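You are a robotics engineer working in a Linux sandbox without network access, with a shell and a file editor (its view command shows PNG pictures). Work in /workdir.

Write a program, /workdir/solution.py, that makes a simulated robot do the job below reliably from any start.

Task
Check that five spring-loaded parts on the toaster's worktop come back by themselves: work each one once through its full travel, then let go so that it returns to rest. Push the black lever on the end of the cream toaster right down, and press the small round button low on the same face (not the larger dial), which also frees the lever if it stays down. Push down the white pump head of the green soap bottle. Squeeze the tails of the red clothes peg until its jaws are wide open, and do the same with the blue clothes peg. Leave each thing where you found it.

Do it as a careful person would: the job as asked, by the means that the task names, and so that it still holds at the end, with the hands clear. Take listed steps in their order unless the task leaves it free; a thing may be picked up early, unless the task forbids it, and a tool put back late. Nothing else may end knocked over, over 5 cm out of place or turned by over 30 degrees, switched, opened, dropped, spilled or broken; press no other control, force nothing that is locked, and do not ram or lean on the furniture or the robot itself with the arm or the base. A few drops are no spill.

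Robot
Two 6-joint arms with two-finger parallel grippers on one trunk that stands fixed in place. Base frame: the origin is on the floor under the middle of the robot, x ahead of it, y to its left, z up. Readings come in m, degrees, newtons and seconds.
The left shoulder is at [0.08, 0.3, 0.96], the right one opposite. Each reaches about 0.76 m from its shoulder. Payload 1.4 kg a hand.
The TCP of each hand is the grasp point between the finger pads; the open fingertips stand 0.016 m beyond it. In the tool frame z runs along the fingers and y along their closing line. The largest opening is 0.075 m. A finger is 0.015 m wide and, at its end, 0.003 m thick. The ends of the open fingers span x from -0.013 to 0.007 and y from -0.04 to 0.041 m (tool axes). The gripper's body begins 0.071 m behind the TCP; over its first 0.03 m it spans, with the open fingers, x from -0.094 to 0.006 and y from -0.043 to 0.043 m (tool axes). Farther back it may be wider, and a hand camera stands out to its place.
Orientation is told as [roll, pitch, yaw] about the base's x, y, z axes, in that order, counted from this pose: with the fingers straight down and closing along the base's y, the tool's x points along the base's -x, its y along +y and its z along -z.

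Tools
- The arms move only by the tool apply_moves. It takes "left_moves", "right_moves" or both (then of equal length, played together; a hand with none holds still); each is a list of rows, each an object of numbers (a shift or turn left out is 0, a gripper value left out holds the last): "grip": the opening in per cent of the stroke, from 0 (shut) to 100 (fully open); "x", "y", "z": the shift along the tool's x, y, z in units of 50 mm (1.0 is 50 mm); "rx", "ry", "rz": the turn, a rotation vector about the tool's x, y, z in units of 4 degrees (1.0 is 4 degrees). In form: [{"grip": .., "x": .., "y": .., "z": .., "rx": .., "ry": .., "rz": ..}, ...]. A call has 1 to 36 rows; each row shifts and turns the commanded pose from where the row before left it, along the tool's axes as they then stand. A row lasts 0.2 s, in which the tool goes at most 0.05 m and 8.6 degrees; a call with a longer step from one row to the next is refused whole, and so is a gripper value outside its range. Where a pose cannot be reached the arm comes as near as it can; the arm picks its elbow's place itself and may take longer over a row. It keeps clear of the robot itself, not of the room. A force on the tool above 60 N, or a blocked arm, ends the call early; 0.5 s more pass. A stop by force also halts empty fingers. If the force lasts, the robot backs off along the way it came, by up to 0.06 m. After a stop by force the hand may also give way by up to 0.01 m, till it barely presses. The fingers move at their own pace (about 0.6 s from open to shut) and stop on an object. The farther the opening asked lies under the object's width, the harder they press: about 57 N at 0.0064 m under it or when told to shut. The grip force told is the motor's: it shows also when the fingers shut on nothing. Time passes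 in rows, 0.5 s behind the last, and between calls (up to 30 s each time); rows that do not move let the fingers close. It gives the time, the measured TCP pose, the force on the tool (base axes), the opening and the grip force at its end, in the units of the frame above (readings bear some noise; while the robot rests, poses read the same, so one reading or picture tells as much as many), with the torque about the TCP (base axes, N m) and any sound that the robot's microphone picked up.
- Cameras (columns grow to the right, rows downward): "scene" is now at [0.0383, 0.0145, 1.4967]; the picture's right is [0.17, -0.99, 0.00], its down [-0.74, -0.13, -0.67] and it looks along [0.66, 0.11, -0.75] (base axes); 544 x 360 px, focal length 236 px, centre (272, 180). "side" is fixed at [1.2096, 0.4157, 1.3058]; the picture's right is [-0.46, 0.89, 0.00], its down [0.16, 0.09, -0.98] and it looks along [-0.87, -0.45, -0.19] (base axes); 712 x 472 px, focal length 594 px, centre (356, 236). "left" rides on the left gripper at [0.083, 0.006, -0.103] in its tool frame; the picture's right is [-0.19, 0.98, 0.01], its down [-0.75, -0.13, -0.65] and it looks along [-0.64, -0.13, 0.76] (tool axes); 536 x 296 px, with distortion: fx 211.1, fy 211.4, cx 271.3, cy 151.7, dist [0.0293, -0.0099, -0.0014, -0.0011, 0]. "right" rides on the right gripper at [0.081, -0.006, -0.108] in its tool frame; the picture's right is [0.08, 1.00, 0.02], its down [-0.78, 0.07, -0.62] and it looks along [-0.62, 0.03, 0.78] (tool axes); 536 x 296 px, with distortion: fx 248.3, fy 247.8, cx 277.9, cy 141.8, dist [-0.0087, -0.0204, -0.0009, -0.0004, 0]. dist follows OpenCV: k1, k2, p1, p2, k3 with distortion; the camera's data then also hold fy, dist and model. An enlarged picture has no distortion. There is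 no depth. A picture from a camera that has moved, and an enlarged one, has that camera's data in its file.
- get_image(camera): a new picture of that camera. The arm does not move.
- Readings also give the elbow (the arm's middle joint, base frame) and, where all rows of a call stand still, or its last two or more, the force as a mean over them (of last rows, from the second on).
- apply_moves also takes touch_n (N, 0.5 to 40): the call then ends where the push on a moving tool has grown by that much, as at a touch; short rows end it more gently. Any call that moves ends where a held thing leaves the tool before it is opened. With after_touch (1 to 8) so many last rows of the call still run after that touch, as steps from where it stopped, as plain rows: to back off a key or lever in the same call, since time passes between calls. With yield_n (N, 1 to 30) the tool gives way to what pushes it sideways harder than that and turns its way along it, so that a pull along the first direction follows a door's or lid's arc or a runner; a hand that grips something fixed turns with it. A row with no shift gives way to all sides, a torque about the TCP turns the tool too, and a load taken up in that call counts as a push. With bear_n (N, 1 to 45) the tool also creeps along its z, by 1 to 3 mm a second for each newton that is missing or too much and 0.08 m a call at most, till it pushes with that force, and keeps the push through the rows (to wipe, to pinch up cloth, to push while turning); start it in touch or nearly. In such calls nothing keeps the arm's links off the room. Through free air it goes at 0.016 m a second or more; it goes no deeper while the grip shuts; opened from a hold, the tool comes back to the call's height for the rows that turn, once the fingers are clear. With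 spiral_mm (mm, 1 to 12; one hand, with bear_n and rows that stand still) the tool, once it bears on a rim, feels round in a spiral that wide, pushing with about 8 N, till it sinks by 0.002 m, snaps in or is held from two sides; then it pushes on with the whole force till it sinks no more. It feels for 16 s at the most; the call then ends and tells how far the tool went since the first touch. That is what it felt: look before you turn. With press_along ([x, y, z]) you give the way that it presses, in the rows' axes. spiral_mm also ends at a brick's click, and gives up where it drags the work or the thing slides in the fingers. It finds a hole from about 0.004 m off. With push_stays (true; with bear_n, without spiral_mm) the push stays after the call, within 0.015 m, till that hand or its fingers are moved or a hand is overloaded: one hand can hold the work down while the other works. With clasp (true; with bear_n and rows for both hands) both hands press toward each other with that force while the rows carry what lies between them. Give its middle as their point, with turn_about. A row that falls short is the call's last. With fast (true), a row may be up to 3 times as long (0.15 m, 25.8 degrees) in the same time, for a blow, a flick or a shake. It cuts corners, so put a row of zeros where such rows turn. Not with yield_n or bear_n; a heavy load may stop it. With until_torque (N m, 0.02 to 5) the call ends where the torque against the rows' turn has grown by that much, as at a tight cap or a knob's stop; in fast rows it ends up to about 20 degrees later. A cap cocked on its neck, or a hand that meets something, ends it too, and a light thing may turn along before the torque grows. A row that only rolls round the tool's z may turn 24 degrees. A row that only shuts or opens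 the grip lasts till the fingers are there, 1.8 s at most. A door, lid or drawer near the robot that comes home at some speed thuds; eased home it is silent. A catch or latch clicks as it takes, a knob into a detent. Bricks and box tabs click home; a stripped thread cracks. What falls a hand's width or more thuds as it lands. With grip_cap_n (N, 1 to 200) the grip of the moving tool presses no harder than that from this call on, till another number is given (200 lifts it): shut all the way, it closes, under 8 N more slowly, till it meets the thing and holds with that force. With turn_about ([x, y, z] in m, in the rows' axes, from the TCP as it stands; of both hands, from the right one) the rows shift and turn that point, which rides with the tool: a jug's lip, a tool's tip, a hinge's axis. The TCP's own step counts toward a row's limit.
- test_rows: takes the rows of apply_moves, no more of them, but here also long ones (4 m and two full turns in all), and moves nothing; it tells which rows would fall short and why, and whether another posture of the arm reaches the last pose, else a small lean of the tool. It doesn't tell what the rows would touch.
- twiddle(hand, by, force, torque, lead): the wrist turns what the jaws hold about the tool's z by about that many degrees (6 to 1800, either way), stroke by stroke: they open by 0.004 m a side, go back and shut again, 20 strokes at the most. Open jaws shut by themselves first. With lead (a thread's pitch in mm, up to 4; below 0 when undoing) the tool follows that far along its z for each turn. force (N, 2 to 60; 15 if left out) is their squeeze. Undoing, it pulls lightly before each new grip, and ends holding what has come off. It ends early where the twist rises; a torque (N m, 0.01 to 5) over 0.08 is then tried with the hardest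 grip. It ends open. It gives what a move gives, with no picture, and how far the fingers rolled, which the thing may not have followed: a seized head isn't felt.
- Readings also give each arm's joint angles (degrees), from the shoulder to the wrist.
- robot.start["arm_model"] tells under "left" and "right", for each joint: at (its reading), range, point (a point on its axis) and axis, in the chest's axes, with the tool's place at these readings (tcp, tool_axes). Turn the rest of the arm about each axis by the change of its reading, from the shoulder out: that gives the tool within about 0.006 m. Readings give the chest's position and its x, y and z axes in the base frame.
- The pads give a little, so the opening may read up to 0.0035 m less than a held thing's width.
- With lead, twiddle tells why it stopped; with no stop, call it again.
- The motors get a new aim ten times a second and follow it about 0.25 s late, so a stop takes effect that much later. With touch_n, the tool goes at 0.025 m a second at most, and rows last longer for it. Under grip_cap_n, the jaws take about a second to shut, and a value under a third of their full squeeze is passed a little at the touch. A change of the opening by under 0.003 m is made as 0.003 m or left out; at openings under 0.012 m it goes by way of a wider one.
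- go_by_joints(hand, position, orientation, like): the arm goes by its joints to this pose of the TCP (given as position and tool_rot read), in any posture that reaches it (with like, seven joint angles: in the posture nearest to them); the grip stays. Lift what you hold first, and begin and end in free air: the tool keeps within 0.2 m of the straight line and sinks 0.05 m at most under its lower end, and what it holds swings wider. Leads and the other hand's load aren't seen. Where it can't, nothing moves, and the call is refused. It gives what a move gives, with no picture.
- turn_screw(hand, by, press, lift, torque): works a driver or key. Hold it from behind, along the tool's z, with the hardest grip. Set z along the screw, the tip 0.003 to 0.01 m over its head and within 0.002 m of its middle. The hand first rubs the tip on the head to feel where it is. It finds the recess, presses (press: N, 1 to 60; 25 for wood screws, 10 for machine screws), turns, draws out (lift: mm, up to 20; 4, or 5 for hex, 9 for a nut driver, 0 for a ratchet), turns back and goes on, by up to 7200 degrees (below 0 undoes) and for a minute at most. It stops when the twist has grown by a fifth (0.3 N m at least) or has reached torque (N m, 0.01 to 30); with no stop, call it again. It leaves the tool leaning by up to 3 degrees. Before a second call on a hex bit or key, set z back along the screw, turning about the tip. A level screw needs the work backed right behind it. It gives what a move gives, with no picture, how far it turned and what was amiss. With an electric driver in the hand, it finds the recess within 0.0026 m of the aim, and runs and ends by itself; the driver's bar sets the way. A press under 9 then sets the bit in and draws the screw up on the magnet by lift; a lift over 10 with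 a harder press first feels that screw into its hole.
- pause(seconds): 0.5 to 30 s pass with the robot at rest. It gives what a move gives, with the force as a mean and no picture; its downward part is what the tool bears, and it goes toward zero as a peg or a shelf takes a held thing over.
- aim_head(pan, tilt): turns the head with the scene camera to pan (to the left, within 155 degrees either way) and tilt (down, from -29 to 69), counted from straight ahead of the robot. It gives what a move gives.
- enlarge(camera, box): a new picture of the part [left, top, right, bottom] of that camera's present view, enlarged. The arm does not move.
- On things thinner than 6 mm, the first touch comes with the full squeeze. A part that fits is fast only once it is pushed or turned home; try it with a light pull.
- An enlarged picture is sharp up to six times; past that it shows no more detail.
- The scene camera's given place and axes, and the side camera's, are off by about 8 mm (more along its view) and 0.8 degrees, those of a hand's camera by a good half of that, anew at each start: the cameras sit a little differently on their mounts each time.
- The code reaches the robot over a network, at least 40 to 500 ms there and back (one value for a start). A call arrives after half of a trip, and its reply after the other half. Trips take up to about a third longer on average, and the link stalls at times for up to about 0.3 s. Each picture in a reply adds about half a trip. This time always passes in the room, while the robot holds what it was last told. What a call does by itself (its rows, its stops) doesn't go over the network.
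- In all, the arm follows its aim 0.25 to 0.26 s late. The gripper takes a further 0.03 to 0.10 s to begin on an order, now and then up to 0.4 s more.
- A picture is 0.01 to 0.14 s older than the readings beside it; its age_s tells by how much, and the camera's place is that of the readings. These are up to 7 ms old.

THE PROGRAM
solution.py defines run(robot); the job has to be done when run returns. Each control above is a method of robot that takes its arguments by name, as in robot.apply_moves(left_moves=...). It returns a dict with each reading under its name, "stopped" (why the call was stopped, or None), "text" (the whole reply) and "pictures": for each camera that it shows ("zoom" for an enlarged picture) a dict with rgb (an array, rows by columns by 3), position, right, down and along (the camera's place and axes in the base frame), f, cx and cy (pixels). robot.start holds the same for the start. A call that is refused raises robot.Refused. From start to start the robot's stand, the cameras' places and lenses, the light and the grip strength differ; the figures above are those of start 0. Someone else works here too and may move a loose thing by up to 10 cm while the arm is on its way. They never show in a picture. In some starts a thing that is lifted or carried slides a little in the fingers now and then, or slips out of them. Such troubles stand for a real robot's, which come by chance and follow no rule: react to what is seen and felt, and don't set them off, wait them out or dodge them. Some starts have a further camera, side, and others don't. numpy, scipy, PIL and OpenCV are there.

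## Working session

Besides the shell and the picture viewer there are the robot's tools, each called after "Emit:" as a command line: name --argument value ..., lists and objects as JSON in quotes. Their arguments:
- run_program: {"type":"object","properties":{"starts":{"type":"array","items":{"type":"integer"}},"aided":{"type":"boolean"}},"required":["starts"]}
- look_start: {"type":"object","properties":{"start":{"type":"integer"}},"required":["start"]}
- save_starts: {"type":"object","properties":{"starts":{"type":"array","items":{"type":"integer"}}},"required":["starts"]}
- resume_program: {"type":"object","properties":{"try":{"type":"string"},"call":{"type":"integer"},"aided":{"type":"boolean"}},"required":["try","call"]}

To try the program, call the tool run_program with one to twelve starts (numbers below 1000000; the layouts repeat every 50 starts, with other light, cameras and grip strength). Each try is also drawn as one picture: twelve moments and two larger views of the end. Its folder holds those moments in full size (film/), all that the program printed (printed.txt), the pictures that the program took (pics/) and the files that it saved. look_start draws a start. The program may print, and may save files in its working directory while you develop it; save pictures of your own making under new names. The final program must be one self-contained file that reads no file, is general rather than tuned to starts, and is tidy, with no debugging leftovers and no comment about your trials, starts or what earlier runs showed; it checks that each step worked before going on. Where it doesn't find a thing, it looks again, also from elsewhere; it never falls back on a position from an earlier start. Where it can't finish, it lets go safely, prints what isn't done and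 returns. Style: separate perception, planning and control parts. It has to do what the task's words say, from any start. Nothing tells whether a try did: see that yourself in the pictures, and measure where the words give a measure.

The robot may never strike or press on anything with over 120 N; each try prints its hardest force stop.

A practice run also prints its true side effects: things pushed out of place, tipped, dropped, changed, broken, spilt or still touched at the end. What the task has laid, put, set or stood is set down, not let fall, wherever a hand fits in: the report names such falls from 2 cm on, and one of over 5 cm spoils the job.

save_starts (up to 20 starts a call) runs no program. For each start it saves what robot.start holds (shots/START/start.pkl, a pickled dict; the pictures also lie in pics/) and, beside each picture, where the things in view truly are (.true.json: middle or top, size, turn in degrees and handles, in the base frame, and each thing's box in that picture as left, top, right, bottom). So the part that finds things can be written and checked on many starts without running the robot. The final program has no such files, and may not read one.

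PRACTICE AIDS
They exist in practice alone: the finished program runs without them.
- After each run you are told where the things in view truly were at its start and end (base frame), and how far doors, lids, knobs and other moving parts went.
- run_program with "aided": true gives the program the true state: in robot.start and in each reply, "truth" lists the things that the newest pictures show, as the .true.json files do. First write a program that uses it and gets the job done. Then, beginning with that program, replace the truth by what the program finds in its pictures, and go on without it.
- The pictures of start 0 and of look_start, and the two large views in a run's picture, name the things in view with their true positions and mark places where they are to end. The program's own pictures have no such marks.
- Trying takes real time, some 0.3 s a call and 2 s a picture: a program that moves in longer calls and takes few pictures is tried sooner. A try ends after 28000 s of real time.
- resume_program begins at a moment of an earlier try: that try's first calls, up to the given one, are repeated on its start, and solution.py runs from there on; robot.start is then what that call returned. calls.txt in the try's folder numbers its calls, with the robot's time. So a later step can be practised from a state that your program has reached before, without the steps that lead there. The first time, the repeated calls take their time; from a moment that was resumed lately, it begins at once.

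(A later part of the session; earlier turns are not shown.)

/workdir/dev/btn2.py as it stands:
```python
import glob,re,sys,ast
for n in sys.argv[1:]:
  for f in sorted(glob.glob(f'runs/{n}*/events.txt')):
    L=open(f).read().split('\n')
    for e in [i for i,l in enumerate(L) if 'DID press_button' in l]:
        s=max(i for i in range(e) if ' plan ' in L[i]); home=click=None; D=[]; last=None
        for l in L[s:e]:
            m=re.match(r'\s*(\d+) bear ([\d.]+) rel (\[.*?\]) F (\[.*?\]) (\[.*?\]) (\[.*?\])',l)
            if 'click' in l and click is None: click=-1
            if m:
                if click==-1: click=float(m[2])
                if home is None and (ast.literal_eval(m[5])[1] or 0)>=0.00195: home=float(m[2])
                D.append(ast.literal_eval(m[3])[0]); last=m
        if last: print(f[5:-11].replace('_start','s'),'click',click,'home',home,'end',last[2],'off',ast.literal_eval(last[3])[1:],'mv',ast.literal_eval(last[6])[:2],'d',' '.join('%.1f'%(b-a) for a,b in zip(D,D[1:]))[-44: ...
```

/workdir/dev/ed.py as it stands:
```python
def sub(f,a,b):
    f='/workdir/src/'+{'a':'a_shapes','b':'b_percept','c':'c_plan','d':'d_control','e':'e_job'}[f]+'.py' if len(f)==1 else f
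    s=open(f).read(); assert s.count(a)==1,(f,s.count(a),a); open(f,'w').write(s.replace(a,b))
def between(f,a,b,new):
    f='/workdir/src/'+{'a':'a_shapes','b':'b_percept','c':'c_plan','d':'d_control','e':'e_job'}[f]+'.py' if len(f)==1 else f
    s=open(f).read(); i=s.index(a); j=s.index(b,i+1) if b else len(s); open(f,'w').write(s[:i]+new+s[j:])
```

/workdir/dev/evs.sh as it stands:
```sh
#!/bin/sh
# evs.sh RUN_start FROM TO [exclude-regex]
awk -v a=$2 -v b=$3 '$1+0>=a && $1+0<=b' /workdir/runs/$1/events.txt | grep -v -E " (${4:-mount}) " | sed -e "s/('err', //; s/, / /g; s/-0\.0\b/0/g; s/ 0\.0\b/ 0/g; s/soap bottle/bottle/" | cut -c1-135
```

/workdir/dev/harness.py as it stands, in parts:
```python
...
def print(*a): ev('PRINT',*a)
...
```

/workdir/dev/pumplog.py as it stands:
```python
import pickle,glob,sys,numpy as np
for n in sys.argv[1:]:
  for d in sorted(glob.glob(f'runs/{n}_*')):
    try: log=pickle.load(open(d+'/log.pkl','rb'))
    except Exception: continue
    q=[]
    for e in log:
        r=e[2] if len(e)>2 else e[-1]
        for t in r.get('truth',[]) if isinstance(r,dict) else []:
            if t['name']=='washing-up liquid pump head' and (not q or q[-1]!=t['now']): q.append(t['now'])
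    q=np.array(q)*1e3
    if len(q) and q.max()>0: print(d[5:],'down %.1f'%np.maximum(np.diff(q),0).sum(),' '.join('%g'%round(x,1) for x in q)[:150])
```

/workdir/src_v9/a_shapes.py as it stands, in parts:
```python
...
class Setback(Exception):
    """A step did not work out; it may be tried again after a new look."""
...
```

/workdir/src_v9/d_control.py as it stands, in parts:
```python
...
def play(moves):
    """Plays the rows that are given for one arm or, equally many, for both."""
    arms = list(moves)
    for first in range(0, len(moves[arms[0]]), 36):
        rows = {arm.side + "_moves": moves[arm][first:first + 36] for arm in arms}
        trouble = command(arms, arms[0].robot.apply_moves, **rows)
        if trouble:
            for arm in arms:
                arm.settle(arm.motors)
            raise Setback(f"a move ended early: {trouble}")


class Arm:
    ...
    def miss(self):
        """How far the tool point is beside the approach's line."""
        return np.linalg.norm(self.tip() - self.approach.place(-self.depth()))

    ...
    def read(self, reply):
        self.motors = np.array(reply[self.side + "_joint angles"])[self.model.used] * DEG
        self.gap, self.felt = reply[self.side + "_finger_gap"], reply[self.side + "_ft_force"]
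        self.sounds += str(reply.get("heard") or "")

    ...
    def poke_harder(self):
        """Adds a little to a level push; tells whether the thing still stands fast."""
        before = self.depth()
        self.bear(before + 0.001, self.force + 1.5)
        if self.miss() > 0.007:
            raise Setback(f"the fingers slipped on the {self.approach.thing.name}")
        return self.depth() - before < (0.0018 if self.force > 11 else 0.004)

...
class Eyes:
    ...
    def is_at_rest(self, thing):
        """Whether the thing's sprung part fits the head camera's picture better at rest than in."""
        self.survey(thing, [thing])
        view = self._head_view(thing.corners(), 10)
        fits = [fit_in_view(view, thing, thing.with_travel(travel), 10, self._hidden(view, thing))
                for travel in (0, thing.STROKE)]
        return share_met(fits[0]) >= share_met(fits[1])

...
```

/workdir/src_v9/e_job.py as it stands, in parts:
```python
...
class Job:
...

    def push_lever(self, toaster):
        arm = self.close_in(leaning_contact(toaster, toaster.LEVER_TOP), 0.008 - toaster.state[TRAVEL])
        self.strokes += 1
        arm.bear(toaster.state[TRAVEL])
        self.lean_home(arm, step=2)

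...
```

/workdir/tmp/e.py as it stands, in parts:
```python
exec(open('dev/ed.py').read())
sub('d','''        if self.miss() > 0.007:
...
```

Emit:
run_program --starts '[54,57,60,50]' --aided true

```text
start 54: the program ran to its end; ended at 221 s after 128 calls; force stops 0; side effects: none; picture: runs/051_start54/film.png
truly, at the start (base frame, m): toaster lever middle [0.597, -0.205, 1.044], slid to -0.0 (shut 0.0, open 0.076); washing-up liquid pump head middle [0.587, 0.09, 1.082], slid to -0.0 (shut 0.0, open 0.016); seventh clothes peg jaw middle [0.435, 0.014, 0.923], turned to -0.0 degrees (shut 0.0, open 16.0); ninth clothes peg jaw middle [0.335, -0.107, 0.923], turned to -0.0 degrees (shut 0.0, open 16.0); clothes peg middle [0.341, -0.1, 0.923], turned 58.0 degrees; toaster browning dial middle [0.5, -0.147, 0.956], turned to 100.0 degrees (shut 0.0, open 250.0); washing-up liquid pump middle [0.585, 0.107, 0.985], turned 6.0 degrees; clothes peg middle [0.444, 0.017, 0.923], turned 26.0 degrees; toaster middle [0.619, -0.228, 1.013], turned -136.0 degrees; saucepan middle [0.721, 0.293, 0.967], turned -154.0 degrees; saucepan lid middle [0.797, 0.329, 1.033], turned -154.0 degrees; baking cupboard right door middle [0.372, 0.06, 0.517], turned to 0.0 degrees (shut 0.0, open 100.0)
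truly, at the end (base frame, m): toaster lever middle [0.597, -0.205, 1.044], slid to -0.0 (shut 0.0, open 0.076); toaster cancel button middle [0.546, -0.108, 0.956], slid to -0.0 (shut 0.0, open 0.002); washing-up liquid pump head middle [0.587, 0.09, 1.082], slid to -0.0 (shut 0.0, open 0.016); seventh clothes peg jaw middle [0.435, 0.014, 0.923], turned to -0.0 degrees (shut 0.0, open 16.0); ninth clothes peg jaw middle [0.335, -0.107, 0.923], turned to -0.0 degrees (shut 0.0, open 16.0); toaster browning dial middle [0.5, -0.147, 0.956], turned to 100.0 degrees (shut 0.0, open 250.0); clothes peg middle [0.341, -0.1, 0.923], turned 58.0 degrees; toaster middle [0.619, -0.228, 1.013], turned -136.0 degrees; washing-up liquid pump middle [0.585, 0.108, 0.985], turned 7.0 degrees; clothes peg middle [0.444, 0.017, 0.923], turned 26.0 degrees; dishwasher isolator switch middle [0.728, -0.37, 1.214], turned to 0.0 degrees (shut 0.0, open 50.0); saucepan middle [0.721, 0.293, 0.967], turned -154.0 degrees
truly, parts that move: toaster lever slides from 0 (shut) to 76 (open) mm: -0 at the start, -0 to 76 on the way, -0 at the end; washing-up liquid pump head slides from 0 (shut) to 16 (open) mm: -0 at the start, -0 to 16 on the way, -0 at the end; seventh clothes peg jaw turns from 0 (shut) to 16 (open) degrees: -0 at the start, -0 to -0 on the way, -0 at the end; ninth clothes peg jaw turns from 0 (shut) to 16 (open) degrees: -0 at the start, -0 to -0 on the way, -0 at the end; toaster browning dial turns from 0 (shut) to 250 (open) degrees: 100 at the start, 100 to 100 on the way, 100 at the end; baking cupboard right door turns from 0 (shut) to 100 (open) degrees: 0 at the start, 0 to 0 on the way, 0 at the end; hood isolator switch turns from 0 (shut) to 50 (open)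 degrees: 0 at the start, 0 to 0 on the way, 0 at the end; fridge isolator switch turns from 0 (shut) to 50 (open) degrees: 0 at the start, 0 to 0 on the way, 0 at the end

start 57: the program ran to its end; ended at 214 s after 128 calls; force stops 0; side effects: none; picture: runs/051_start57/film.png
truly, at the start (base frame, m): toaster lever middle [0.634, -0.26, 1.032], slid to -0.0 (shut 0.0, open 0.076); toaster cancel button middle [0.583, -0.163, 0.944], slid to -0.0 (shut 0.0, open 0.002); washing-up liquid pump head middle [0.607, 0.064, 1.07], slid to -0.0 (shut 0.0, open 0.016); seventh clothes peg jaw middle [0.515, 0.046, 0.911], turned to -0.0 degrees (shut 0.0, open 16.0); ninth clothes peg jaw middle [0.434, -0.177, 0.911], turned to -0.0 degrees (shut 0.0, open 16.0); clothes peg middle [0.436, -0.168, 0.911], turned 83.0 degrees; toaster browning dial middle [0.537, -0.201, 0.944], turned to 100.0 degrees (shut 0.0, open 250.0); clothes peg middle [0.522, 0.053, 0.911], turned 52.0 degrees; washing-up liquid pump middle [0.625, 0.068, 0.973], turned -77.0 degrees; toaster middle [0.655, -0.283, 1.001], turned -136.0 degrees; saucepan middle [0.698, 0.252, 0.954], turned 174.0 degrees; saucepan lid middle [0.781, 0.244, 1.021], turned 174.0 degrees
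truly, at the end (base frame, m): toaster lever middle [0.634, -0.26, 1.032], slid to -0.0 (shut 0.0, open 0.076); toaster cancel button middle [0.583, -0.163, 0.944], slid to -0.0 (shut 0.0, open 0.002); washing-up liquid pump head middle [0.607, 0.064, 1.07], slid to -0.0 (shut 0.0, open 0.016); seventh clothes peg jaw middle [0.515, 0.046, 0.911], turned to -0.0 degrees (shut 0.0, open 16.0); ninth clothes peg jaw middle [0.434, -0.177, 0.911], turned to -0.0 degrees (shut 0.0, open 16.0); clothes peg middle [0.436, -0.168, 0.911], turned 83.0 degrees; toaster browning dial middle [0.537, -0.201, 0.944], turned to 100.0 degrees (shut 0.0, open 250.0); toaster middle [0.655, -0.283, 1.001], turned -137.0 degrees; clothes peg middle [0.522, 0.053, 0.911], turned 52.0 degrees; hood isolator switch middle [0.676, -0.508, 1.202], turned to 0.0 degrees (shut 0.0, open 50.0); washing-up liquid pump middle [0.625, 0.068, 0.973], turned -77.0 degrees; fridge isolator switch middle [0.705, -0.481, 1.202], turned to 0.0 degrees (shut 0.0, open 50.0); oven isolator switch middle [0.734, -0.453, 1.202], turned to 0.0 degrees (shut 0.0, open 50.0); saucepan middle [0.698, 0.252, 0.954], turned 174.0 degrees; dishwasher isolator switch middle [0.763, -0.426, 1.202], turned to 0.0 degrees (shut 0.0, open 50.0)
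truly, parts that move: toaster lever slides from 0 (shut) to 76 (open) mm: -0 at the start, -0 to 76 on the way, -0 at the end; toaster cancel button slides from 0 (shut) to 2 (open) mm: -0 at the start, -0 to 2 on the way, -0 at the end; washing-up liquid pump head slides from 0 (shut) to 16 (open) mm: -0 at the start, -0 to 16 on the way, -0 at the end; seventh clothes peg jaw turns from 0 (shut) to 16 (open) degrees: -0 at the start, -0 to -0 on the way, -0 at the end; ninth clothes peg jaw turns from 0 (shut) to 16 (open) degrees: -0 at the start, -0 to -0 on the way, -0 at the end; toaster browning dial turns from 0 (shut) to 250 (open) degrees: 100 at the start, 100 to 100 on the way, 100 at the end; hood isolator switch turns from 0 (shut) to 50 (open) degrees: 0 at the start, 0 to 0 on the way, 0 at the end; fridge isolator switch turns from 0 (shut) to 50 (open) degrees: 0 at the start, 0 to 0 on the way, 0 at the end

start 60: the program ran to its end; ended at 185 s after 106 calls; force stops 0; side effects: none; picture: runs/051_start60/film.png
truly, at the start (base frame, m): toaster lever middle [0.646, -0.095, 1.043], slid to -0.0 (shut 0.0, open 0.076); washing-up liquid pump head middle [0.533, 0.195, 1.08], slid to -0.0 (shut 0.0, open 0.016); seventh clothes peg jaw middle [0.553, 0.135, 0.922], turned to -0.0 degrees (shut 0.0, open 16.0); ninth clothes peg jaw middle [0.405, 0.072, 0.922], turned to -0.0 degrees (shut 0.0, open 16.0); clothes peg middle [0.408, 0.081, 0.922], turned 78.0 degrees; washing-up liquid pump middle [0.546, 0.207, 0.984], turned -50.0 degrees; toaster browning dial middle [0.542, -0.051, 0.954], turned to 100.0 degrees (shut 0.0, open 250.0); clothes peg middle [0.553, 0.144, 0.922], turned 100.0 degrees; toaster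 middle [0.671, -0.114, 1.011], turned -128.0 degrees; baking cupboard right door middle [0.386, 0.136, 0.515], turned to 0.0 degrees (shut 0.0, open 100.0); saucepan middle [0.721, 0.363, 0.965], turned -83.0 degrees; saucepan lid middle [0.71, 0.445, 1.032], turned -83.0 degrees
truly, at the end (base frame, m): toaster lever middle [0.646, -0.095, 1.043], slid to -0.0 (shut 0.0, open 0.076); toaster cancel button middle [0.581, -0.006, 0.954], slid to -0.0 (shut 0.0, open 0.002); washing-up liquid pump head middle [0.533, 0.195, 1.08], slid to -0.0 (shut 0.0, open 0.016); seventh clothes peg jaw middle [0.553, 0.135, 0.922], turned to -0.0 degrees (shut 0.0, open 16.0); ninth clothes peg jaw middle [0.405, 0.072, 0.922], turned to -0.0 degrees (shut 0.0, open 16.0); washing-up liquid pump middle [0.547, 0.207, 0.984], turned -49.0 degrees; clothes peg middle [0.408, 0.081, 0.922], turned 78.0 degrees; clothes peg middle [0.553, 0.144, 0.922], turned 100.0 degrees; toaster browning dial middle [0.542, -0.051, 0.954], turned to 100.0 degrees (shut 0.0, open 250.0); saucepan lid middle [0.71, 0.445, 1.032], turned -83.0 degrees; saucepan middle [0.721, 0.363, 0.965], turned -83.0 degrees; toaster middle [0.671, -0.114, 1.011], turned -128.0 degrees
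truly, parts that move: toaster lever slides from 0 (shut) to 76 (open) mm: -0 at the start, -0 to 75.9 on the way, -0 at the end; washing-up liquid pump head slides from 0 (shut) to 16 (open) mm: -0 at the start, -0 to 16 on the way, -0 at the end; seventh clothes peg jaw turns from 0 (shut) to 16 (open) degrees: -0 at the start, -0 to -0 on the way, -0 at the end; ninth clothes peg jaw turns from 0 (shut) to 16 (open) degrees: -0 at the start, -0 to -0 on the way, -0 at the end; toaster browning dial turns from 0 (shut) to 250 (open) degrees: 100 at the start, 100 to 100 on the way, 100 at the end; baking cupboard right door turns from 0 (shut) to 100 (open) degrees: 0 at the start, 0 to 0 on the way, 0 at the end; hood isolator switch turns from 0 (shut) to 50 (open) degrees: 0 at the start, 0 to 0 on the way, 0 at the end; fridge isolator switch turns from 0 (shut) to 50 (open) degrees: 0 at the start, 0 to 0 on the way, 0 at the end

start 50: the program ran to its end; ended at 218 s after 134 calls; force stops 0; side effects: none; picture: runs/051_start50/film.png
truly, at the start (base frame, m): toaster lever middle [0.712, -0.245, 1.036], slid to -0.0 (shut 0.0, open 0.076); toaster cancel button middle [0.664, -0.146, 0.948], slid to -0.0 (shut 0.0, open 0.002); washing-up liquid pump head middle [0.675, 0.133, 1.074], slid to -0.0 (shut 0.0, open 0.016); seventh clothes peg jaw middle [0.558, -0.022, 0.915], turned to -0.0 degrees (shut 0.0, open 16.0); ninth clothes peg jaw middle [0.536, -0.093, 0.915], turned to -0.0 degrees (shut 0.0, open 16.0); toaster browning dial middle [0.617, -0.184, 0.948], turned to 100.0 degrees (shut 0.0, open 250.0); clothes peg middle [0.544, -0.088, 0.915], turned 39.0 degrees; clothes peg middle [0.567, -0.02, 0.915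], turned 20.0 degrees; washing-up liquid pump middle [0.68, 0.15, 0.978], turned -18.0 degrees; toaster middle [0.732, -0.269, 1.005], turned -138.0 degrees
truly, at the end (base frame, m): toaster lever middle [0.712, -0.245, 1.036], slid to -0.0 (shut 0.0, open 0.076); toaster cancel button middle [0.664, -0.146, 0.948], slid to -0.0 (shut 0.0, open 0.002); washing-up liquid pump head middle [0.675, 0.133, 1.074], slid to -0.0 (shut 0.0, open 0.016); seventh clothes peg jaw middle [0.558, -0.022, 0.915], turned to -0.0 degrees (shut 0.0, open 16.0); ninth clothes peg jaw middle [0.536, -0.093, 0.915], turned to -0.0 degrees (shut 0.0, open 16.0); toaster browning dial middle [0.617, -0.184, 0.948], turned to 100.0 degrees (shut 0.0, open 250.0); clothes peg middle [0.544, -0.088, 0.915], turned 39.0 degrees; washing-up liquid pump middle [0.68, 0.15, 0.978], turned -17.0 degrees; toaster middle [0.732, -0.269, 1.005], turned -138.0 degrees; clothes peg middle [0.567, -0.02, 0.915], turned 20.0 degrees; hood isolator switch middle [0.746, -0.495, 1.206], turned to 0.0 degrees (shut 0.0, open 50.0)
truly, parts that move: toaster lever slides from 0 (shut) to 76 (open) mm: -0 at the start, -0 to 76 on the way, -0 at the end; toaster cancel button slides from 0 (shut) to 2 (open) mm: -0 at the start, -0 to 2 on the way, -0 at the end; washing-up liquid pump head slides from 0 (shut) to 16 (open) mm: -0 at the start, -0 to 16 on the way, -0 at the end; seventh clothes peg jaw turns from 0 (shut) to 16 (open) degrees: -0 at the start, -0 to -0 on the way, -0 at the end; ninth clothes peg jaw turns from 0 (shut) to 16 (open) degrees: -0 at the start, -0 to -0 on the way, -0 at the end; toaster browning dial turns from 0 (shut) to 250 (open) degrees: 100 at the start, 100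 to 100 on the way, 100 at the end; hood isolator switch turns from 0 (shut) to 50 (open) degrees: 0 at the start, 0 to 0 on the way, 0 at the end; dishwasher isolator switch turns from 0 (shut) to 50 (open) degrees: 0 at the start, 0 to 0 on the way, 0 at the end
```

```bash
cd /workdir && paste <(sed -n 17,50p runs/050_start54/calls.txt | cut -c1-40) <(sed -n 17,50p runs/051_start54/calls.txt| cut -c1-40) <(sed -n 17,50p runs/050_start60/calls.txt | cut -c1-40) <(sed -n 17,50p runs/051_start60/calls.txt| cut -c1-40) | sed 's/apply_moves/mv/g; s/enlarge/EN/g; s/ s / /g'; sh dev/evs.sh 051_start54 22 46 | cut -c1-110; sh dev/evs.sh 051_start60 22 44 | cut -c1-110; python3 dev/pumplog.py 051
```

```text
17 29.1 mv	17 30.0 mv	17 22.2 EN	17 29.0 mv
18 29.4 EN	18 30.3 EN	18 23.0 EN	18 29.3 EN
19 32.3 mv	19 33.3 mv	19 24.4 EN	19 33.2 mv
20 32.6 EN	20 33.7 EN	20 27.6 mv	20 33.5 EN
21 34.9 mv	21 36.0 mv	21 33.8 mv	21 35.7 mv
22 35.2 EN	22 36.3 EN	22 34.0 EN	22 36.0 EN
23 37.1 mv	23 38.2 mv	23 38.0 mv	23 38.0 mv
24 38.3 mv	24 39.5 mv	24 38.2 EN	24 39.5 mv
25 40.0 mv	25 40.9 mv	25 40.5 mv	25 40.8 mv
26 41.6 mv	26 42.3 mv	26 40.8 EN	26 42.4 mv
27 43.0 mv	27 44.0 mv	27 42.6 mv	27 44.0 mv
28 44.5 mv	28 45.5 mv	28 43.8 mv	28 45.6 mv
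29 46.1 mv	29 46.9 mv	29 45.4 mv	29 47.2 mv
30 47.8 mv	30 48.6 mv	30 47.0 mv	30 49.0 mv
31 49.2 mv	31 50.2 mv	31 48.6 mv	31 50.6 mv
32 50.8 mv	32 51.9 mv	32 50.2 mv	32 52.2 mv
33 51.2 EN	33 52.2 EN	33 51.8 mv	33 52.5 EN
34 53.2 mv	34 54.5 mv	34 53.6 mv	34 54.6 mv
35 54.9 mv	35 56.2 mv	35 55.4 mv	35 56.6 mv
36 56.3 mv	36 57.6 mv	36 56.7 mv	36 58.0 mv
37 57.8 mv	37 59.1 mv	37 57.0 EN	37 59.6 mv
38 58.1 EN	38 60.7 mv	38 58.8 mv	38 61.0 mv
39 60.4 mv	39 61.1 EN	39 60.4 mv	39 61.3 EN
40 62.0 mv	40 63.0 mv	40 61.8 mv	40 63.4 mv
41 63.5 mv	41 64.8 mv	41 63.4 mv	41 65.2 mv
42 65.1 mv	42 66.3 mv	42 64.8 mv	42 66.5 mv
43 65.4 EN	43 66.6 EN	43 65.0 EN	43 68.3 mv
44 67.7 mv	44 68.7 mv	44 67.2 mv	44 70.3 mv
45 68.8 go_by_joints	45 70.8 mv	45 69.0 mv	45 71.8 mv
46 73.2 mv	46 71.1 EN	46 70.6 mv	46 72.0 EN
47 75.0 mv	47 73.0 mv	47 72.3 mv	47 74.5 mv
48 80.7 mv	48 73.4 EN	48 73.3 go_by_joints	48 74.8 EN
49 81.7 go_by_joints	49 77.1 mv	49 77.9 mv	49 78.4 mv
50 82.0 EN	50 78.8 mv	50 80.1 mv	50 80.0 mv
 22 look toaster [1.0] [-9.3 1.3 4.7 -0.3 0 0]) off [-0.4 0.3 0 -0.4 -2.0 -3.1] rel [0.0 1.1 7.1] trav 0
 23 bear 0 rel [-0.8 0.7 0.1] F [0.9 0.6 2.3] [0 0 0 0 0] [0 0 0 0]
 24 bear 2.0 rel [-0.8 0.6 -0.3] F [1.4 1.2 1.7] [0 0 0 0 0] [0 0 0 0]
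 25 bear 4.0 rel [-0.8 0.8 -0.6] F [0.5 0.8 4.3] [0 0 0 0 0] [0 0 0 0]
 26 bear 6.0 rel [-0.8 0.8 -1.3] F [-0.3 0.6 6.0] [0 0 0 0 0] [0 0 0 0]
 27 bear 8.0 rel [-0.8 1.0 -1.9] F [-1.7 -1.7 7.9] [0 0 0 0 0] [0 0 0 0]
 28 bear 10.0 rel [-0.8 1.2 -2.1] F [-0.6 1.5 9.6] [0 0 0 0 0] [0 0 0 0]
 29 bear 12.0 rel [-0.8 1.6 -6.6] F [1.4 0.8 10.7] [0.0035 0 0 0 0] [0 0 0 0]
 30 bear 14.0 rel [-0.8 1.8 -12.0] F [-1.7 -0.4 13.1] [0.0078 0 0 0 0] [0 0 0 0]
 31 bear 16.0 rel [-1.6 2.3 -16.3] F [-0.2 0.3 15.0] [0.012 0 0 0 0] [0 0 0 0]
 32 bear 18.0 rel [-1.6 2.2 -22.2] F [-1.5 0.5 16.4] [0.0176 0 0 0 0] [0 0 0 0]
 33 look toaster [0.99] [-10.0 2.4 3.2 -0.3 0 -0.5]) off [-0.5 0 -0.1 -0.6 -1.6 -3.6] rel [0.3 0.6 -17.5] trav
 34 bear 20.0 rel [-0.5 1.5 -26.0] F [-0.7 -1.3 18.0] [0.025 0 0 0 0] [0 0 0 0]
 35 bear 20.0 rel [-0.5 1.1 -30.6] F [0.8 -0.6 20.2] [0.0281 0 0 0 0] [0 0 0 0]
 36 bear 22.0 rel [-0.5 1.4 -33.5] F [-1.1 -0.6 20.5] [0.0314 0 0 0 0] [0 0 0 0]
 37 bear 24.2 rel [-0.5 1.0 -39.5] F [-0.7 -0.1 22.6] [0.0352 0 0 0 0] [0 0 0 0]
 38 bear 24.2 rel [-0.5 0.9 -45.1] F [-0.4 -1.4 23.4] [0.0403 0 0 0 0] [0 0 0 0]
 39 look toaster [1.0] [-10.4 2.7 2.2 -0.2 0 -0.5]) off [-0.5 -0.2 -0.3 -1.3 -1.4 -4.0] rel [0.2 0.5 -40.1] tr
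 40 bear 26.6 rel [0.2 1.3 -45.0] F [0.3 1.1 24.5] [0.0441 0 0 0 0] [0 0 0 0]
 41 bear 29.3 rel [-0.6 2.2 -55.3] F [2.6 0.3 28.4] [0.0501 0 0 0 0] [0 0 0 0]
 42 bear 29.3 rel [-0.6 2.1 -60.1] F [0.6 -0.4 29.3] [0.0541 0 0 0 0] [0 0 0 0]
 43 look toaster [1.0] [-9.7 3.8 0.9 -0.2 0 -0.4]) off [-0.5 -0.5 -0.5 -2.1 -1.2 -4.6] rel [0.0 0.4 -54.0] tra
 44 bear 32.2 rel [-0.8 0.9 -75.4] F [2.6 -0.7 26.6] [0.0755 0 0 0 0] [0 0 0 0]
 45 bear 32.2 rel [-0.8 1.1 -77.4] F [0.5 0.2 34.0] [0.0758 0 0 0 0] [0 0 0 0]
 46 look toaster [1.0] [-9.6 4.2 1.2 -0.2 0 -0.2]) off [-0.6 -0.6 -0.6 -2.7 -1.0 -5.1] rel [-0.3 0 -75.9] trav
 22 look toaster [0.98] [6.2 -5.1 6.2 1.1 0 0]) off [0.4 -0.2 -0.3 -0.2 1.3 0.1] rel [1.0 -0.7 10.0] trav 0
 23 bear 0 rel [0.1 -0.8 1.4] F [4.0 3.7 1.4] [0 0 0 0 0] [0 0 0 0]
 24 bear 2.0 rel [-0.8 -0.1 0.7] F [-4.2 -3.7 1.0] [0 0 0 0 0] [0 0 0 0]
 25 bear 4.0 rel [0.1 0 -0.4] F [-2.4 -2.3 4.9] [0 0 0 0 0] [0 0 0 0]
 26 bear 6.0 rel [-0.8 0.2 -0.6] F [1.7 2.2 6.9] [0 0 0 0 0] [0 0 0 0]
 27 bear 8.0 rel [0.1 0 -0.2] F [2.8 3.9 7.5] [0 0 0 0 0] [0 0 0 0]
 28 bear 10.0 rel [0.1 0 -2.3] F [-1.6 -1.6 9.8] [0.0007 0 0 0 0] [0 0 0 0]
 29 bear 12.0 rel [0.2 0.5 -5.3] F [-1.6 -1.7 10.9] [0.0032 0 0 0 0] [0 0 0 0]
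 30 bear 14.0 rel [-0.8 0.7 -12.5] F [-1.8 -1.9 12.9] [0.0096 0 0 0 0] [0 0 0 0]
 31 bear 14.0 rel [0.1 0 -16.2] F [0.8 1.7 14.4] [0.0132 0 0 0 0] [0 0 0 0]
 32 bear 16.0 rel [-0.7 1.0 -21.1] F [-1.3 -0.7 15.9] [0.0175 0 0 0 0] [0 0 0 0]
 33 look toaster [0.96] [5.6 -4.1 5.0 1.2 0 -0.2]) off [0.3 -0.4 -0.4 -0.3 1.6 0.1] rel [1.0 -1.0 -17.2] trav 
 34 bear 18.0 rel [0.1 -0.2 -22.7] F [0.0 -1.9 16.8] [0.0231 0 0 0 0] [0 0 0 0]
 35 bear 20.0 rel [0.1 -0.3 -30.4] F [-0.2 0.6 20.0] [0.0294 0 0 0 0] [0 0 0 0]
 36 bear 20.0 rel [0.1 -0.3 -32.7] F [-1.3 -3.4 20.1] [0.0317 0 0 0 0] [0 0 0 0]
 37 bear 22.0 rel [0.1 -0.7 -38.8] F [1.3 1.5 21.9] [0.0356 0 0 0 0] [0 0 0 0]
 38 bear 22.0 rel [0.1 -0.3 -40.2] F [-0.9 -2.9 23.1] [0.0384 0 0 0 0] [0 0 0 0]
 39 look toaster [0.99] [5.3 -3.7 4.4 1.2 0 -0.2]) off [0.2 -0.5 -0.4 -0.4 1.8 0.1] rel [0.9 -1.1 -38.1] trav 
 40 bear 24.2 rel [0.0 -0.8 -43.8] F [0.7 1.8 23.4] [0.0422 0 0 0 0] [0 0 0 0]
 41 bear 26.6 rel [0.1 -0.2 -53.2] F [-2.1 -1.7 25.8] [0.0475 0 0 0 0] [0 0 0 0]
 42 bear 26.6 rel [0.0 -0.2 -56.9] F [1.7 1.9 26.1] [0.0523 0 0 0 0] [0 0 0 0]
 43 bear 29.3 rel [0.0 -0.9 -78.9] F [-0.6 -0.7 26.0] [0.0756 0 0 0 0] [0 0 0 0]
 44 bear 29.3 rel [-0.8 0.1 -84.9] F [3.2 3.0 29.3] [0.0758 0 0 0 0] [0 0 0 0]
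051_start50 down 16.0 -0 16 -0
051_start54 down 16.0 -0 16 -0
051_start57 down 16.0 -0 16 -0
051_start60 down 16.0 -0 16 -0
```

```bash
cd /workdir && cat > dev/seq.py <<'E'
import sys,glob,json,os
for pat in sys.argv[1:]:
  for d in sorted(glob.glob(f'runs/{pat}*')):
    t0=0;out=[]
    for l in open(d+'/calls.txt'):
        p=l.split(); t=float(p[1]); n=p[3]
        out.append(f'{t-t0:.1f}' if n=='apply_moves' else {'enlarge':'E','go_by_joints':'J'}.get(n,n[0])); t0=t
    s=' '.join(out).replace('E E','EE').replace('E E','EE')
    print(d[5:]); 
    for part in s.split(' J '): print('    ',part)
E
python3 dev/seq.py 050_start54 051_start54 050_start57 051_start57 050_start60 | awk 'length>60 || /start/' | cut -c1-230
```

```text
050_start54
     1.4 E a g EEEEE 3.1 6.0 E 2.9 E 2.3 E 1.9 1.2 1.7 1.6 1.4 1.5 1.6 1.7 1.4 1.6 E 2.0 1.7 1.4 1.5 E 2.3 1.6 1.5 1.6 E 2.3
     EEEEE 3.0 5.7 E 5.3 E 2.1 E 1.9 E 1.7 E 2.1 E 3.7 1.7 1.8 5.5
     EEEEE 2.8 4.4 E 4.0 E 2.3 E 1.6 E 1.7 E 1.7 E 1.7 E 1.9 1.4 1.5 1.4 1.5 1.4 3.3 1.6 2.3 4.0
     EEEEEEEE 3.9 6.1 E 3.6 E 2.3 E 1.8 3.2 E 2.3 E 3.7 1.6 2.1 5.8
     EEEEEEEE 4.0 4.8 E 3.7 E 1.9 E 1.9 1.8 1.2 1.3 1.2 1.7 1.6 1.6 1.8 1.6 1.9 2.4 4.4
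     EEEEEEEEEE 4.1 8.1 E 3.3 E 2.1 E 1.9 1.4 1.4 1.3 1.4 1.5 1.2 1.5 1.7 1.6 1.5 1.7 2.2 2.0 7.9
051_start54
     1.4 E a g EEEEE 3.6 6.0 E 3.0 E 2.3 E 1.9 1.3 1.4 1.4 1.7 1.5 1.4 1.7 1.6 1.7 E 2.3 1.7 1.4 1.5 1.6 E 1.9 1.8 1.5 E 2.1 2.1 E 1.9 E 3.7 1.7 1.8 5.6
     EEEEE 2.8 4.3 E 3.9 E 2.3 E 2.0 E 1.9 1.4 1.5 1.4 1.5 3.3 1.6 2.3 4.0
     EEEEE 2.8 5.4 E 3.8 E 2.1 E 1.8 1.7 1.4 1.5 1.4 1.5 3.3 1.6 2.3 5.2
     EEEEEEEE 3.5 6.2 E 3.6 E 1.9 E 1.7 3.3 E 2.2 E 3.7 1.7 2.0 5.9
050_start57
     1.4 E a g EEEEE 3.2 5.7 E 2.7 E 2.3 E 1.8 1.5 1.5 1.4 1.6 1.4 1.7 1.6 1.7 1.8 1.4 E 2.1 1.8 1.4 1.5 E 2.1 1.9 1.6 E 2.1 2.0 E 1.8 E 3.7 1.7 1.8 5.4
     EEEEE 2.7 4.2 E 3.4 E 2.3 E 1.8 E 1.6 E 2.1 1.5 1.4 1.5 1.4 3.3 1.6 2.2 3.8
     EEEEEEEE 3.1 5.8 E 3.3 E 2.3 E 2.6 5.8 E 2.9 E 1.8 EE 1.8 E 1.8 1.5 3.3 E 2.7 E 3.8 2.1 1.9 5.2
     EEEEEEEE 3.8 4.6 E 3.5 E 1.8 E 2.0 E 1.8 1.2 1.5 1.4 2.0 1.8 1.8 3.0 1.6 1.9 2.5 4.2
     EEEEEEEEEE 3.8 2.8 E 4.0 E 2.5 E 2.0 E 2.0 1.6 1.4 1.2 1.5 1.6 1.9 1.6 2.3 2.5 2.0 2.5 2.5
051_start57
     1.5 E a g EEEEE 3.5 5.7 E 2.8 E 2.4 E 2.0 1.5 1.4 1.4 1.7 1.4 1.7 1.8 1.4 1.5 E 2.1 1.9 1.5 1.6 1.7 1.6 E 1.8 1.9 1.6 1.7 1.8 E 2.3 E 3.8 1.7 1.8 5.4
     EEEEE 2.7 4.2 E 3.3 E 2.3 E 1.9 E 1.9 1.5 1.4 1.5 1.4 3.3 1.6 2.1 3.8
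     EEEEEEEE 3.2 5.8 E 3.4 E 2.3 E 1.9 E 2.5 5.8 E 2.9 E 1.9 EE 1.7 E 1.6 1.5 3.3 E 2.9 E 2.8 E 3.8 1.4 1.8 5.3
050_start60
     1.4 E a g EEEEE 3.2 6.2 E 4.0 E 2.3 E 1.8 1.2 1.6 1.6 1.6 1.6 1.6 1.8 1.8 1.3 E 1.8 1.6 1.4 1.6 1.4 E 2.2 1.8 1.6 1.7
     EEEEE 2.6 6.2 E 5.6 E 2.0 E 1.8 E 1.8 E 2.0 E 3.6 1.7 2.2 5.8
     EEEEE 2.7 6.3 E 5.0 E 2.3 E 1.8 1.6 1.4 1.4 1.4 1.4 3.2 1.6 2.8 6.0
     EEEEEEEE 2.8 5.9 E 4.1 E 2.3 E 1.6 3.2 E 2.9 E 3.6 1.6 2.4 5.6
     EEEEEEEE 3.6 5.9 E 4.4 E 2.0 E 1.8 1.4 1.1 1.3 1.3 1.8 1.8 1.6 3.1 1.6 1.8 2.7 5.8
     EEEEEEEEEE 4.0 3.7 E 3.4 E 1.9 E 1.8 1.4 1.2 1.4 1.1 1.6 1.6 1.6 1.7 1.6 1.8 2.1 3.4
```

```bash
cd /workdir && grep -h PRINT runs/051*/events.txt; python3 dev/btn2.py 051; sh dev/evs.sh 051_start54 62 71 | cut -c1-135; for s in 54 60; do grep -E "soap|bear" runs/051_start$s/events.txt | grep -v head | grep -v rest| tail -7 | tr -d "',()" | sed 's/-\?0\.0\b/0/g; s/err \[[^]]*\]//' | cut -c1-130; done;  n=$(grep "PRINT toaster button" runs/051_start50/events.txt | head -1 | cut -c1-3); sh dev/evs.sh 051_start50 $((n-6)) $n | cut -c1-135
```

```text
102 PRINT second hand: the soap bottle is not where it was seen
134 PRINT All five parts came back.
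 72 PRINT toaster button: the fingers slipped on the toaster
128 PRINT All five parts came back.
128 PRINT All five parts came back.
106 PRINT All five parts came back.
051s50 click 6.0 home 9.0 end 12.0 off [-1.3, -0.2] mv [0, 0] d 0.3 1.3 0.7 1.2 1.2 1.0 0.9 0.9
051s54 click 3.0 home 4.5 end 6.0 off [5.2, 5.9] mv [0, 0] d 1.0 1.8 2.0 2.0
051s54 click 3.0 home 6.0 end 7.5 off [-1.8, -0.0] mv [0, 0] d 1.0 0.6 2.3 0.8 0.8
051s57 click 1.5 home 1.5 end 6.0 off [-0.3, 0.8] mv [2, 2] d 1.7 1.0 0.3 0.8
051s60 click 3.0 home 4.5 end 7.5 off [-0.6, -0.0] mv [0, 0] d 0.4 1.9 1.2 0.4 1.0
 62 go right miss [0.3 -0.8 -0.3] rel [-21.2 -0.3 -0.3]
 63 look toaster [0.94] [-4.7 2.7 3.5 0.3 0 0.6]) off [-0.8 0.3 0.1 0.5 -1.6 -1.8] rel [-22.9 2.0 -0.2] trav 0.076
 64 go right miss [0.5 -0.3 -3.3] rel [-5.5 0.1 -3.3]
 65 look toaster [0.94] [-5.0 2.6 3.6 0.3 0 0.6]) off [-0.8 0.3 0.2 0.6 -1.8 -1.8] rel [-5.6 0.3 -4.2] trav 0.076
 66 go right miss [-1.7 -0.2 0.3] rel [-6.9 -1.3 -0.9]
 67 look toaster [0.94] [-5.7 3.4 3.6 0.4 0 0.6]) off [-0.8 0.3 0.2 0.7 -1.9 -1.8] rel [-5.3 -1.8 -1.3] trav 0.076
 68 bear 0 rel [1.3 0.3 -1.5] F [4.8 6.1 0.5] [0.0754 0 0 0 0] [0 0 0 0]
 69 bear 1.5 rel [2.3 -0.6 -0.7] F [-2.3 0.3 -0.1] [0.0754 0 0 0 0] [0 0 0 0]
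 70 HEARD/STOP pop click None
 70 bear 3.0 rel [4.1 0 3.4] F [-3.8 0.7 -0.2] [0 0.001 0 0 0] [0 0 0 0]
 71 bear 4.5 rel [6.1 2.8 -2.3] F [-1.6 6.3 0.1] [0 0.002 0 0 0] [0 0 0 0]
116 bear 0 rel [-1.4 -0.3 1.6] F [5.8 0 0.2] [0 0 0 0 0] [0 0 0 0]
117 bear stroke left 38.0 rel [0.6 0.7 -39.9] F [0.8 1.0 38.4] [0 0 0.016 0 0] [0 0 0 0]
118 look soap bottle [0.62]  off [-0.1 -1.1 -1.5 3.8 -0.2 -0.5] rel [0.8 1.5 -19.0] trav 0.0169
119 bear 41.0 rel [-0.2 1.7 -19.7] F [6.7 1.0 43.3] [0 0 0.016 0 0] [0 1 0 1]
120 look soap bottle [0.6]  off [-0.1 -1.1 -1.6 3.7 -0.5 -0.5] rel [0.9 1.6 -19.1] trav 0.017
121 bear stroke left 0 rel [-0.1 2.3 6.7] F [0.1 -0.7 -2.9] [0 0 0 0 0] [0 1 0 1]
128 END t 219.2 cpu 31 moved [toas 0 0 soap 1 1 red  0 0 blue 0 0]
 94 bear 0 rel [0 0.8 1.5] F [4.9 0 -0.2] [0 0 0 0 0] [0 0 0 0]
 95 bear stroke left 38.0 rel [-0.3 0.9 -31.3] F [-0.2 -2.0 39.4] [0 0 0.016 0 0] [1 0 0 1]
 96 look soap bottle [0.57]  off [-0.2 -1.6 -2.2 -1.0 -0.8 -3.4] rel [1.4 1.5 -16.7] trav 0.016
 97 bear 42.0 rel [0.8 0.9 -17.3] F [-3.2 -1.9 39.3] [0 0 0.016 0 0] [1 0 0 1]
 98 look soap bottle [0.59]  off [-0.2 -1.7 -2.2 -1.1 -0.9 -3.4] rel [1.7 0.1 -16.0] trav 0.0155
 99 bear stroke left 0 rel [0.8 1.8 7.0] F [0.4 -0.9 -2.0] [0 0 0 0 0] [1 0 0 1]
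106 END t 183.2 cpu 24 moved [toas 0 0 soap 1 1 red  0 0 blue 0 0]
```

```bash
cd /workdir && python3 - <<'E'
exec(open('dev/ed.py').read())
sub('d','''        if self.miss() > 0.007:
            raise Setback(f"the fingers slipped on''','''        if self.miss() > 0.011:
            raise Setback(f"the fingers slipped on''')
sub('d','0.0018 if self.force > 11 else','0.0018 if self.force > 13 else')
sub('e','''    def push_lever(self, toaster):
''','''    def push_lever(self, toaster):
        if self.strokes and not self.eyes.is_at_rest(toaster):
            return      # a push that was cut short has taken it down into its latch
''')
E
for s in 54 57 60; do awk '{d=$2-t; t=$2; if($4=="apply_moves") printf "%s:%.1f ",$1,d; else printf "%s ",substr($4,1,1)}' runs/050_start$s/calls.txt | grep -o -E "([0-9]+:[0-9.]+ )+[0-9]+:3\.[23] e [0-9]+:2\.[0-9] e [0-9]+:3\.[0-9] [0-9:. ]+"; done
cat > solution.py <<'E'
def run(robot):
    print([t.get('now') for t in robot.start.get('truth', []) if 'head' in t['name']], robot.start['time_s'])
E
```

```text
119:1.8 120:3.2 e 122:2.3 e 124:3.7 125:1.6 126:2.1 127:5.8 
109:1.8 110:1.5 111:3.3 e 113:2.7 e 115:3.8 116:2.1 117:1.9 118:5.2 
114:1.6 115:3.2 e 117:2.9 e 119:3.6 120:1.6 121:2.4 122:5.6 
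```

Emit:
resume_program --try "050_start54" --call 123 --aided true

```text
start 54: the program ran to its end; ended at 209 s after 0 calls; force stops 1, the hardest at 62 N; side effects: spilled 3 ml or g; soap pump head is still touched; picture: runs/052_start54/film.png
truly, at the start (base frame, m): toaster lever middle [0.597, -0.205, 1.044], slid to -0.0 (shut 0.0, open 0.076); washing-up liquid pump head middle [0.587, 0.09, 1.082], slid to -0.0 (shut 0.0, open 0.016); seventh clothes peg jaw middle [0.435, 0.014, 0.923], turned to -0.0 degrees (shut 0.0, open 16.0); ninth clothes peg jaw middle [0.335, -0.107, 0.923], turned to -0.0 degrees (shut 0.0, open 16.0); clothes peg middle [0.341, -0.1, 0.923], turned 58.0 degrees; toaster browning dial middle [0.5, -0.147, 0.956], turned to 100.0 degrees (shut 0.0, open 250.0); washing-up liquid pump middle [0.585, 0.107, 0.985], turned 6.0 degrees; clothes peg middle [0.444, 0.017, 0.923], turned 26.0 degrees; toaster middle [0.619, -0.228, 1.013], turned -136.0 degrees; saucepan middle [0.721, 0.293, 0.967], turned -154.0 degrees; saucepan lid middle [0.797, 0.329, 1.033], turned -154.0 degrees; baking cupboard right door middle [0.372, 0.06, 0.517], turned to 0.0 degrees (shut 0.0, open 100.0)
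truly, at the end (base frame, m): toaster lever middle [0.597, -0.205, 1.044], slid to -0.0 (shut 0.0, open 0.076); toaster cancel button middle [0.546, -0.108, 0.956], slid to -0.0 (shut 0.0, open 0.002); washing-up liquid pump head middle [0.587, 0.09, 1.066], slid to 0.016 (shut 0.0, open 0.016); seventh clothes peg jaw middle [0.435, 0.014, 0.923], turned to -0.0 degrees (shut 0.0, open 16.0); ninth clothes peg jaw middle [0.335, -0.107, 0.923], turned to -0.0 degrees (shut 0.0, open 16.0); washing-up liquid pump middle [0.585, 0.108, 0.985], turned 8.0 degrees; clothes peg middle [0.444, 0.017, 0.923], turned 26.0 degrees; kettle switch middle [0.819, 0.087, 0.956], turned to 0.0 degrees (shut 0.0, open 14.0); toaster browning dial middle [0.5, -0.147, 0.956], turned to 100.0 degrees (shut 0.0, open 250.0); clothes peg middle [0.341, -0.1, 0.923], turned 58.0 degrees; toaster middle [0.619, -0.228, 1.013], turned -136.0 degrees; saucepan middle [0.721, 0.293, 0.967], turned -154.0 degrees; saucepan lid middle [0.797, 0.329, 1.033], turned -154.0 degrees; kettle middle [0.903, 0.034, 1.032], turned -136.0 degrees; kettle lid middle [0.924, 0.053, 1.132], turned to -0.0 degrees (shut 0.0, open 82.0); kettle base middle [0.926, 0.056, 0.929], turned -136.0 degrees
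truly, parts that move: toaster lever slides from 0 (shut) to 76 (open) mm: -0 at the start, -0 to 75.6 on the way, -0 at the end; washing-up liquid pump head slides from 0 (shut) to 16 (open) mm: -0 at the start, -0 to 16 on the way, 16 at the end; seventh clothes peg jaw turns from 0 (shut) to 16 (open) degrees: -0 at the start, -0 to -0 on the way, -0 at the end; ninth clothes peg jaw turns from 0 (shut) to 16 (open) degrees: -0 at the start, -0 to -0 on the way, -0 at the end; toaster browning dial turns from 0 (shut) to 250 (open) degrees: 100 at the start, 100 to 100 on the way, 100 at the end; baking cupboard right door turns from 0 (shut) to 100 (open) degrees: 0 at the start, 0 to 0 on the way, 0 at the end; hood isolator switch turns from 0 (shut) to 50 (open) degrees: 0 at the start, 0 to 0 on the way, 0 at the end; fridge isolator switch turns from 0 (shut) to 50 (open) degrees: 0 at the start, 0 to 0 on the way, 0 at the end
[0.016] 208.8
```

Emit:
resume_program --try "050_start54" --call 120 --aided true

```text
start 54: the program ran to its end; ended at 206 s after 0 calls; force stops 1, the hardest at 62 N; side effects: spilled 3 ml or g; soap pump head is still touched; picture: runs/053_start54/film.png
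truly, at the start (base frame, m): toaster lever middle [0.597, -0.205, 1.044], slid to -0.0 (shut 0.0, open 0.076); washing-up liquid pump head middle [0.587, 0.09, 1.082], slid to -0.0 (shut 0.0, open 0.016); seventh clothes peg jaw middle [0.435, 0.014, 0.923], turned to -0.0 degrees (shut 0.0, open 16.0); ninth clothes peg jaw middle [0.335, -0.107, 0.923], turned to -0.0 degrees (shut 0.0, open 16.0); clothes peg middle [0.341, -0.1, 0.923], turned 58.0 degrees; toaster browning dial middle [0.5, -0.147, 0.956], turned to 100.0 degrees (shut 0.0, open 250.0); washing-up liquid pump middle [0.585, 0.107, 0.985], turned 6.0 degrees; clothes peg middle [0.444, 0.017, 0.923], turned 26.0 degrees; toaster middle [0.619, -0.228, 1.013], turned -136.0 degrees; saucepan middle [0.721, 0.293, 0.967], turned -154.0 degrees; saucepan lid middle [0.797, 0.329, 1.033], turned -154.0 degrees; baking cupboard right door middle [0.372, 0.06, 0.517], turned to 0.0 degrees (shut 0.0, open 100.0)
truly, at the end (base frame, m): toaster lever middle [0.597, -0.205, 1.044], slid to -0.0 (shut 0.0, open 0.076); toaster cancel button middle [0.546, -0.108, 0.956], slid to -0.0 (shut 0.0, open 0.002); washing-up liquid pump head middle [0.587, 0.09, 1.066], slid to 0.016 (shut 0.0, open 0.016); seventh clothes peg jaw middle [0.435, 0.014, 0.923], turned to -0.0 degrees (shut 0.0, open 16.0); ninth clothes peg jaw middle [0.335, -0.107, 0.923], turned to -0.0 degrees (shut 0.0, open 16.0); washing-up liquid pump middle [0.585, 0.107, 0.985], turned 6.0 degrees; clothes peg middle [0.444, 0.017, 0.923], turned 26.0 degrees; kettle switch middle [0.819, 0.087, 0.956], turned to 0.0 degrees (shut 0.0, open 14.0); toaster browning dial middle [0.5, -0.147, 0.956], turned to 100.0 degrees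 (shut 0.0, open 250.0); clothes peg middle [0.341, -0.1, 0.923], turned 58.0 degrees; toaster middle [0.619, -0.228, 1.013], turned -136.0 degrees; saucepan middle [0.721, 0.293, 0.967], turned -154.0 degrees; saucepan lid middle [0.797, 0.329, 1.033], turned -154.0 degrees; kettle middle [0.903, 0.034, 1.032], turned -136.0 degrees; kettle lid middle [0.924, 0.053, 1.132], turned to -0.0 degrees (shut 0.0, open 82.0); kettle base middle [0.926, 0.056, 0.929], turned -136.0 degrees
truly, parts that move: toaster lever slides from 0 (shut) to 76 (open) mm: -0 at the start, -0 to 75.6 on the way, -0 at the end; washing-up liquid pump head slides from 0 (shut) to 16 (open) mm: -0 at the start, -0 to 16 on the way, 16 at the end; seventh clothes peg jaw turns from 0 (shut) to 16 (open) degrees: -0 at the start, -0 to -0 on the way, -0 at the end; ninth clothes peg jaw turns from 0 (shut) to 16 (open) degrees: -0 at the start, -0 to -0 on the way, -0 at the end; toaster browning dial turns from 0 (shut) to 250 (open) degrees: 100 at the start, 100 to 100 on the way, 100 at the end; baking cupboard right door turns from 0 (shut) to 100 (open) degrees: 0 at the start, 0 to 0 on the way, 0 at the end; hood isolator switch turns from 0 (shut) to 50 (open) degrees: 0 at the start, 0 to 0 on the way, 0 at the end; fridge isolator switch turns from 0 (shut) to 50 (open) degrees: 0 at the start, 0 to 0 on the way, 0 at the end
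[0.016] 205.8
```

Emit:
resume_program --try "050_start60" --call 115 --aided true

```text
start 60: the program ran to its end; ended at 204 s after 0 calls; force stops 1, the hardest at 64 N; side effects: spilled 3 ml or g; soap pump head is still touched; picture: runs/054_start60/film.png
truly, at the start (base frame, m): toaster lever middle [0.646, -0.095, 1.043], slid to -0.0 (shut 0.0, open 0.076); washing-up liquid pump head middle [0.533, 0.195, 1.08], slid to -0.0 (shut 0.0, open 0.016); seventh clothes peg jaw middle [0.553, 0.135, 0.922], turned to -0.0 degrees (shut 0.0, open 16.0); ninth clothes peg jaw middle [0.405, 0.072, 0.922], turned to -0.0 degrees (shut 0.0, open 16.0); clothes peg middle [0.408, 0.081, 0.922], turned 78.0 degrees; washing-up liquid pump middle [0.546, 0.207, 0.984], turned -50.0 degrees; toaster browning dial middle [0.542, -0.051, 0.954], turned to 100.0 degrees (shut 0.0, open 250.0); clothes peg middle [0.553, 0.144, 0.922], turned 100.0 degrees; toaster middle [0.671, -0.114, 1.011], turned -128.0 degrees; baking cupboard right door middle [0.386, 0.136, 0.515], turned to 0.0 degrees (shut 0.0, open 100.0); saucepan middle [0.721, 0.363, 0.965], turned -83.0 degrees; saucepan lid middle [0.71, 0.445, 1.032], turned -83.0 degrees
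truly, at the end (base frame, m): toaster lever middle [0.646, -0.095, 1.043], slid to -0.0 (shut 0.0, open 0.076); toaster cancel button middle [0.581, -0.006, 0.954], slid to -0.0 (shut 0.0, open 0.002); washing-up liquid pump head middle [0.533, 0.195, 1.064], slid to 0.016 (shut 0.0, open 0.016); seventh clothes peg jaw middle [0.553, 0.135, 0.922], turned to -0.0 degrees (shut 0.0, open 16.0); ninth clothes peg jaw middle [0.405, 0.072, 0.922], turned to -0.0 degrees (shut 0.0, open 16.0); washing-up liquid pump middle [0.546, 0.207, 0.984], turned -50.0 degrees; clothes peg middle [0.553, 0.144, 0.922], turned 100.0 degrees; clothes peg middle [0.408, 0.081, 0.922], turned 78.0 degrees; saucepan lid middle [0.71, 0.445, 1.032], turned -83.0 degrees; toaster browning dial middle [0.542, -0.051, 0.954], turned to 100.0 degrees (shut 0.0, open 250.0); saucepan middle [0.721, 0.363, 0.965], turned -83.0 degrees; kettle switch middle [0.825, 0.225, 0.954], turned to 0.0 degrees (shut 0.0, open 14.0); toaster middle [0.671, -0.114, 1.011], turned -128.0 degrees; kettle middle [0.915, 0.185, 1.03], turned -128.0 degrees; kettle lid middle [0.933, 0.207, 1.131], turned to -0.0 degrees (shut 0.0, open 82.0); kettle base middle [0.935, 0.21, 0.928], turned -128.0 degrees
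truly, parts that move: toaster lever slides from 0 (shut) to 76 (open) mm: -0 at the start, -0 to 75.5 on the way, -0 at the end; washing-up liquid pump head slides from 0 (shut) to 16 (open) mm: -0 at the start, -0 to 16 on the way, 16 at the end; seventh clothes peg jaw turns from 0 (shut) to 16 (open) degrees: -0 at the start, -0 to -0 on the way, -0 at the end; ninth clothes peg jaw turns from 0 (shut) to 16 (open) degrees: -0 at the start, -0 to -0 on the way, -0 at the end; toaster browning dial turns from 0 (shut) to 250 (open) degrees: 100 at the start, 100 to 100 on the way, 100 at the end; baking cupboard right door turns from 0 (shut) to 100 (open) degrees: 0 at the start, 0 to 0 on the way, 0 at the end; hood isolator switch turns from 0 (shut) to 50 (open) degrees: 0 at the start, 0 to 0 on the way, 0 at the end; fridge isolator switch turns from 0 (shut) to 50 (open) degrees: 0 at the start, 0 to 0 on the way, 0 at the end
[0.016] 203.6
```

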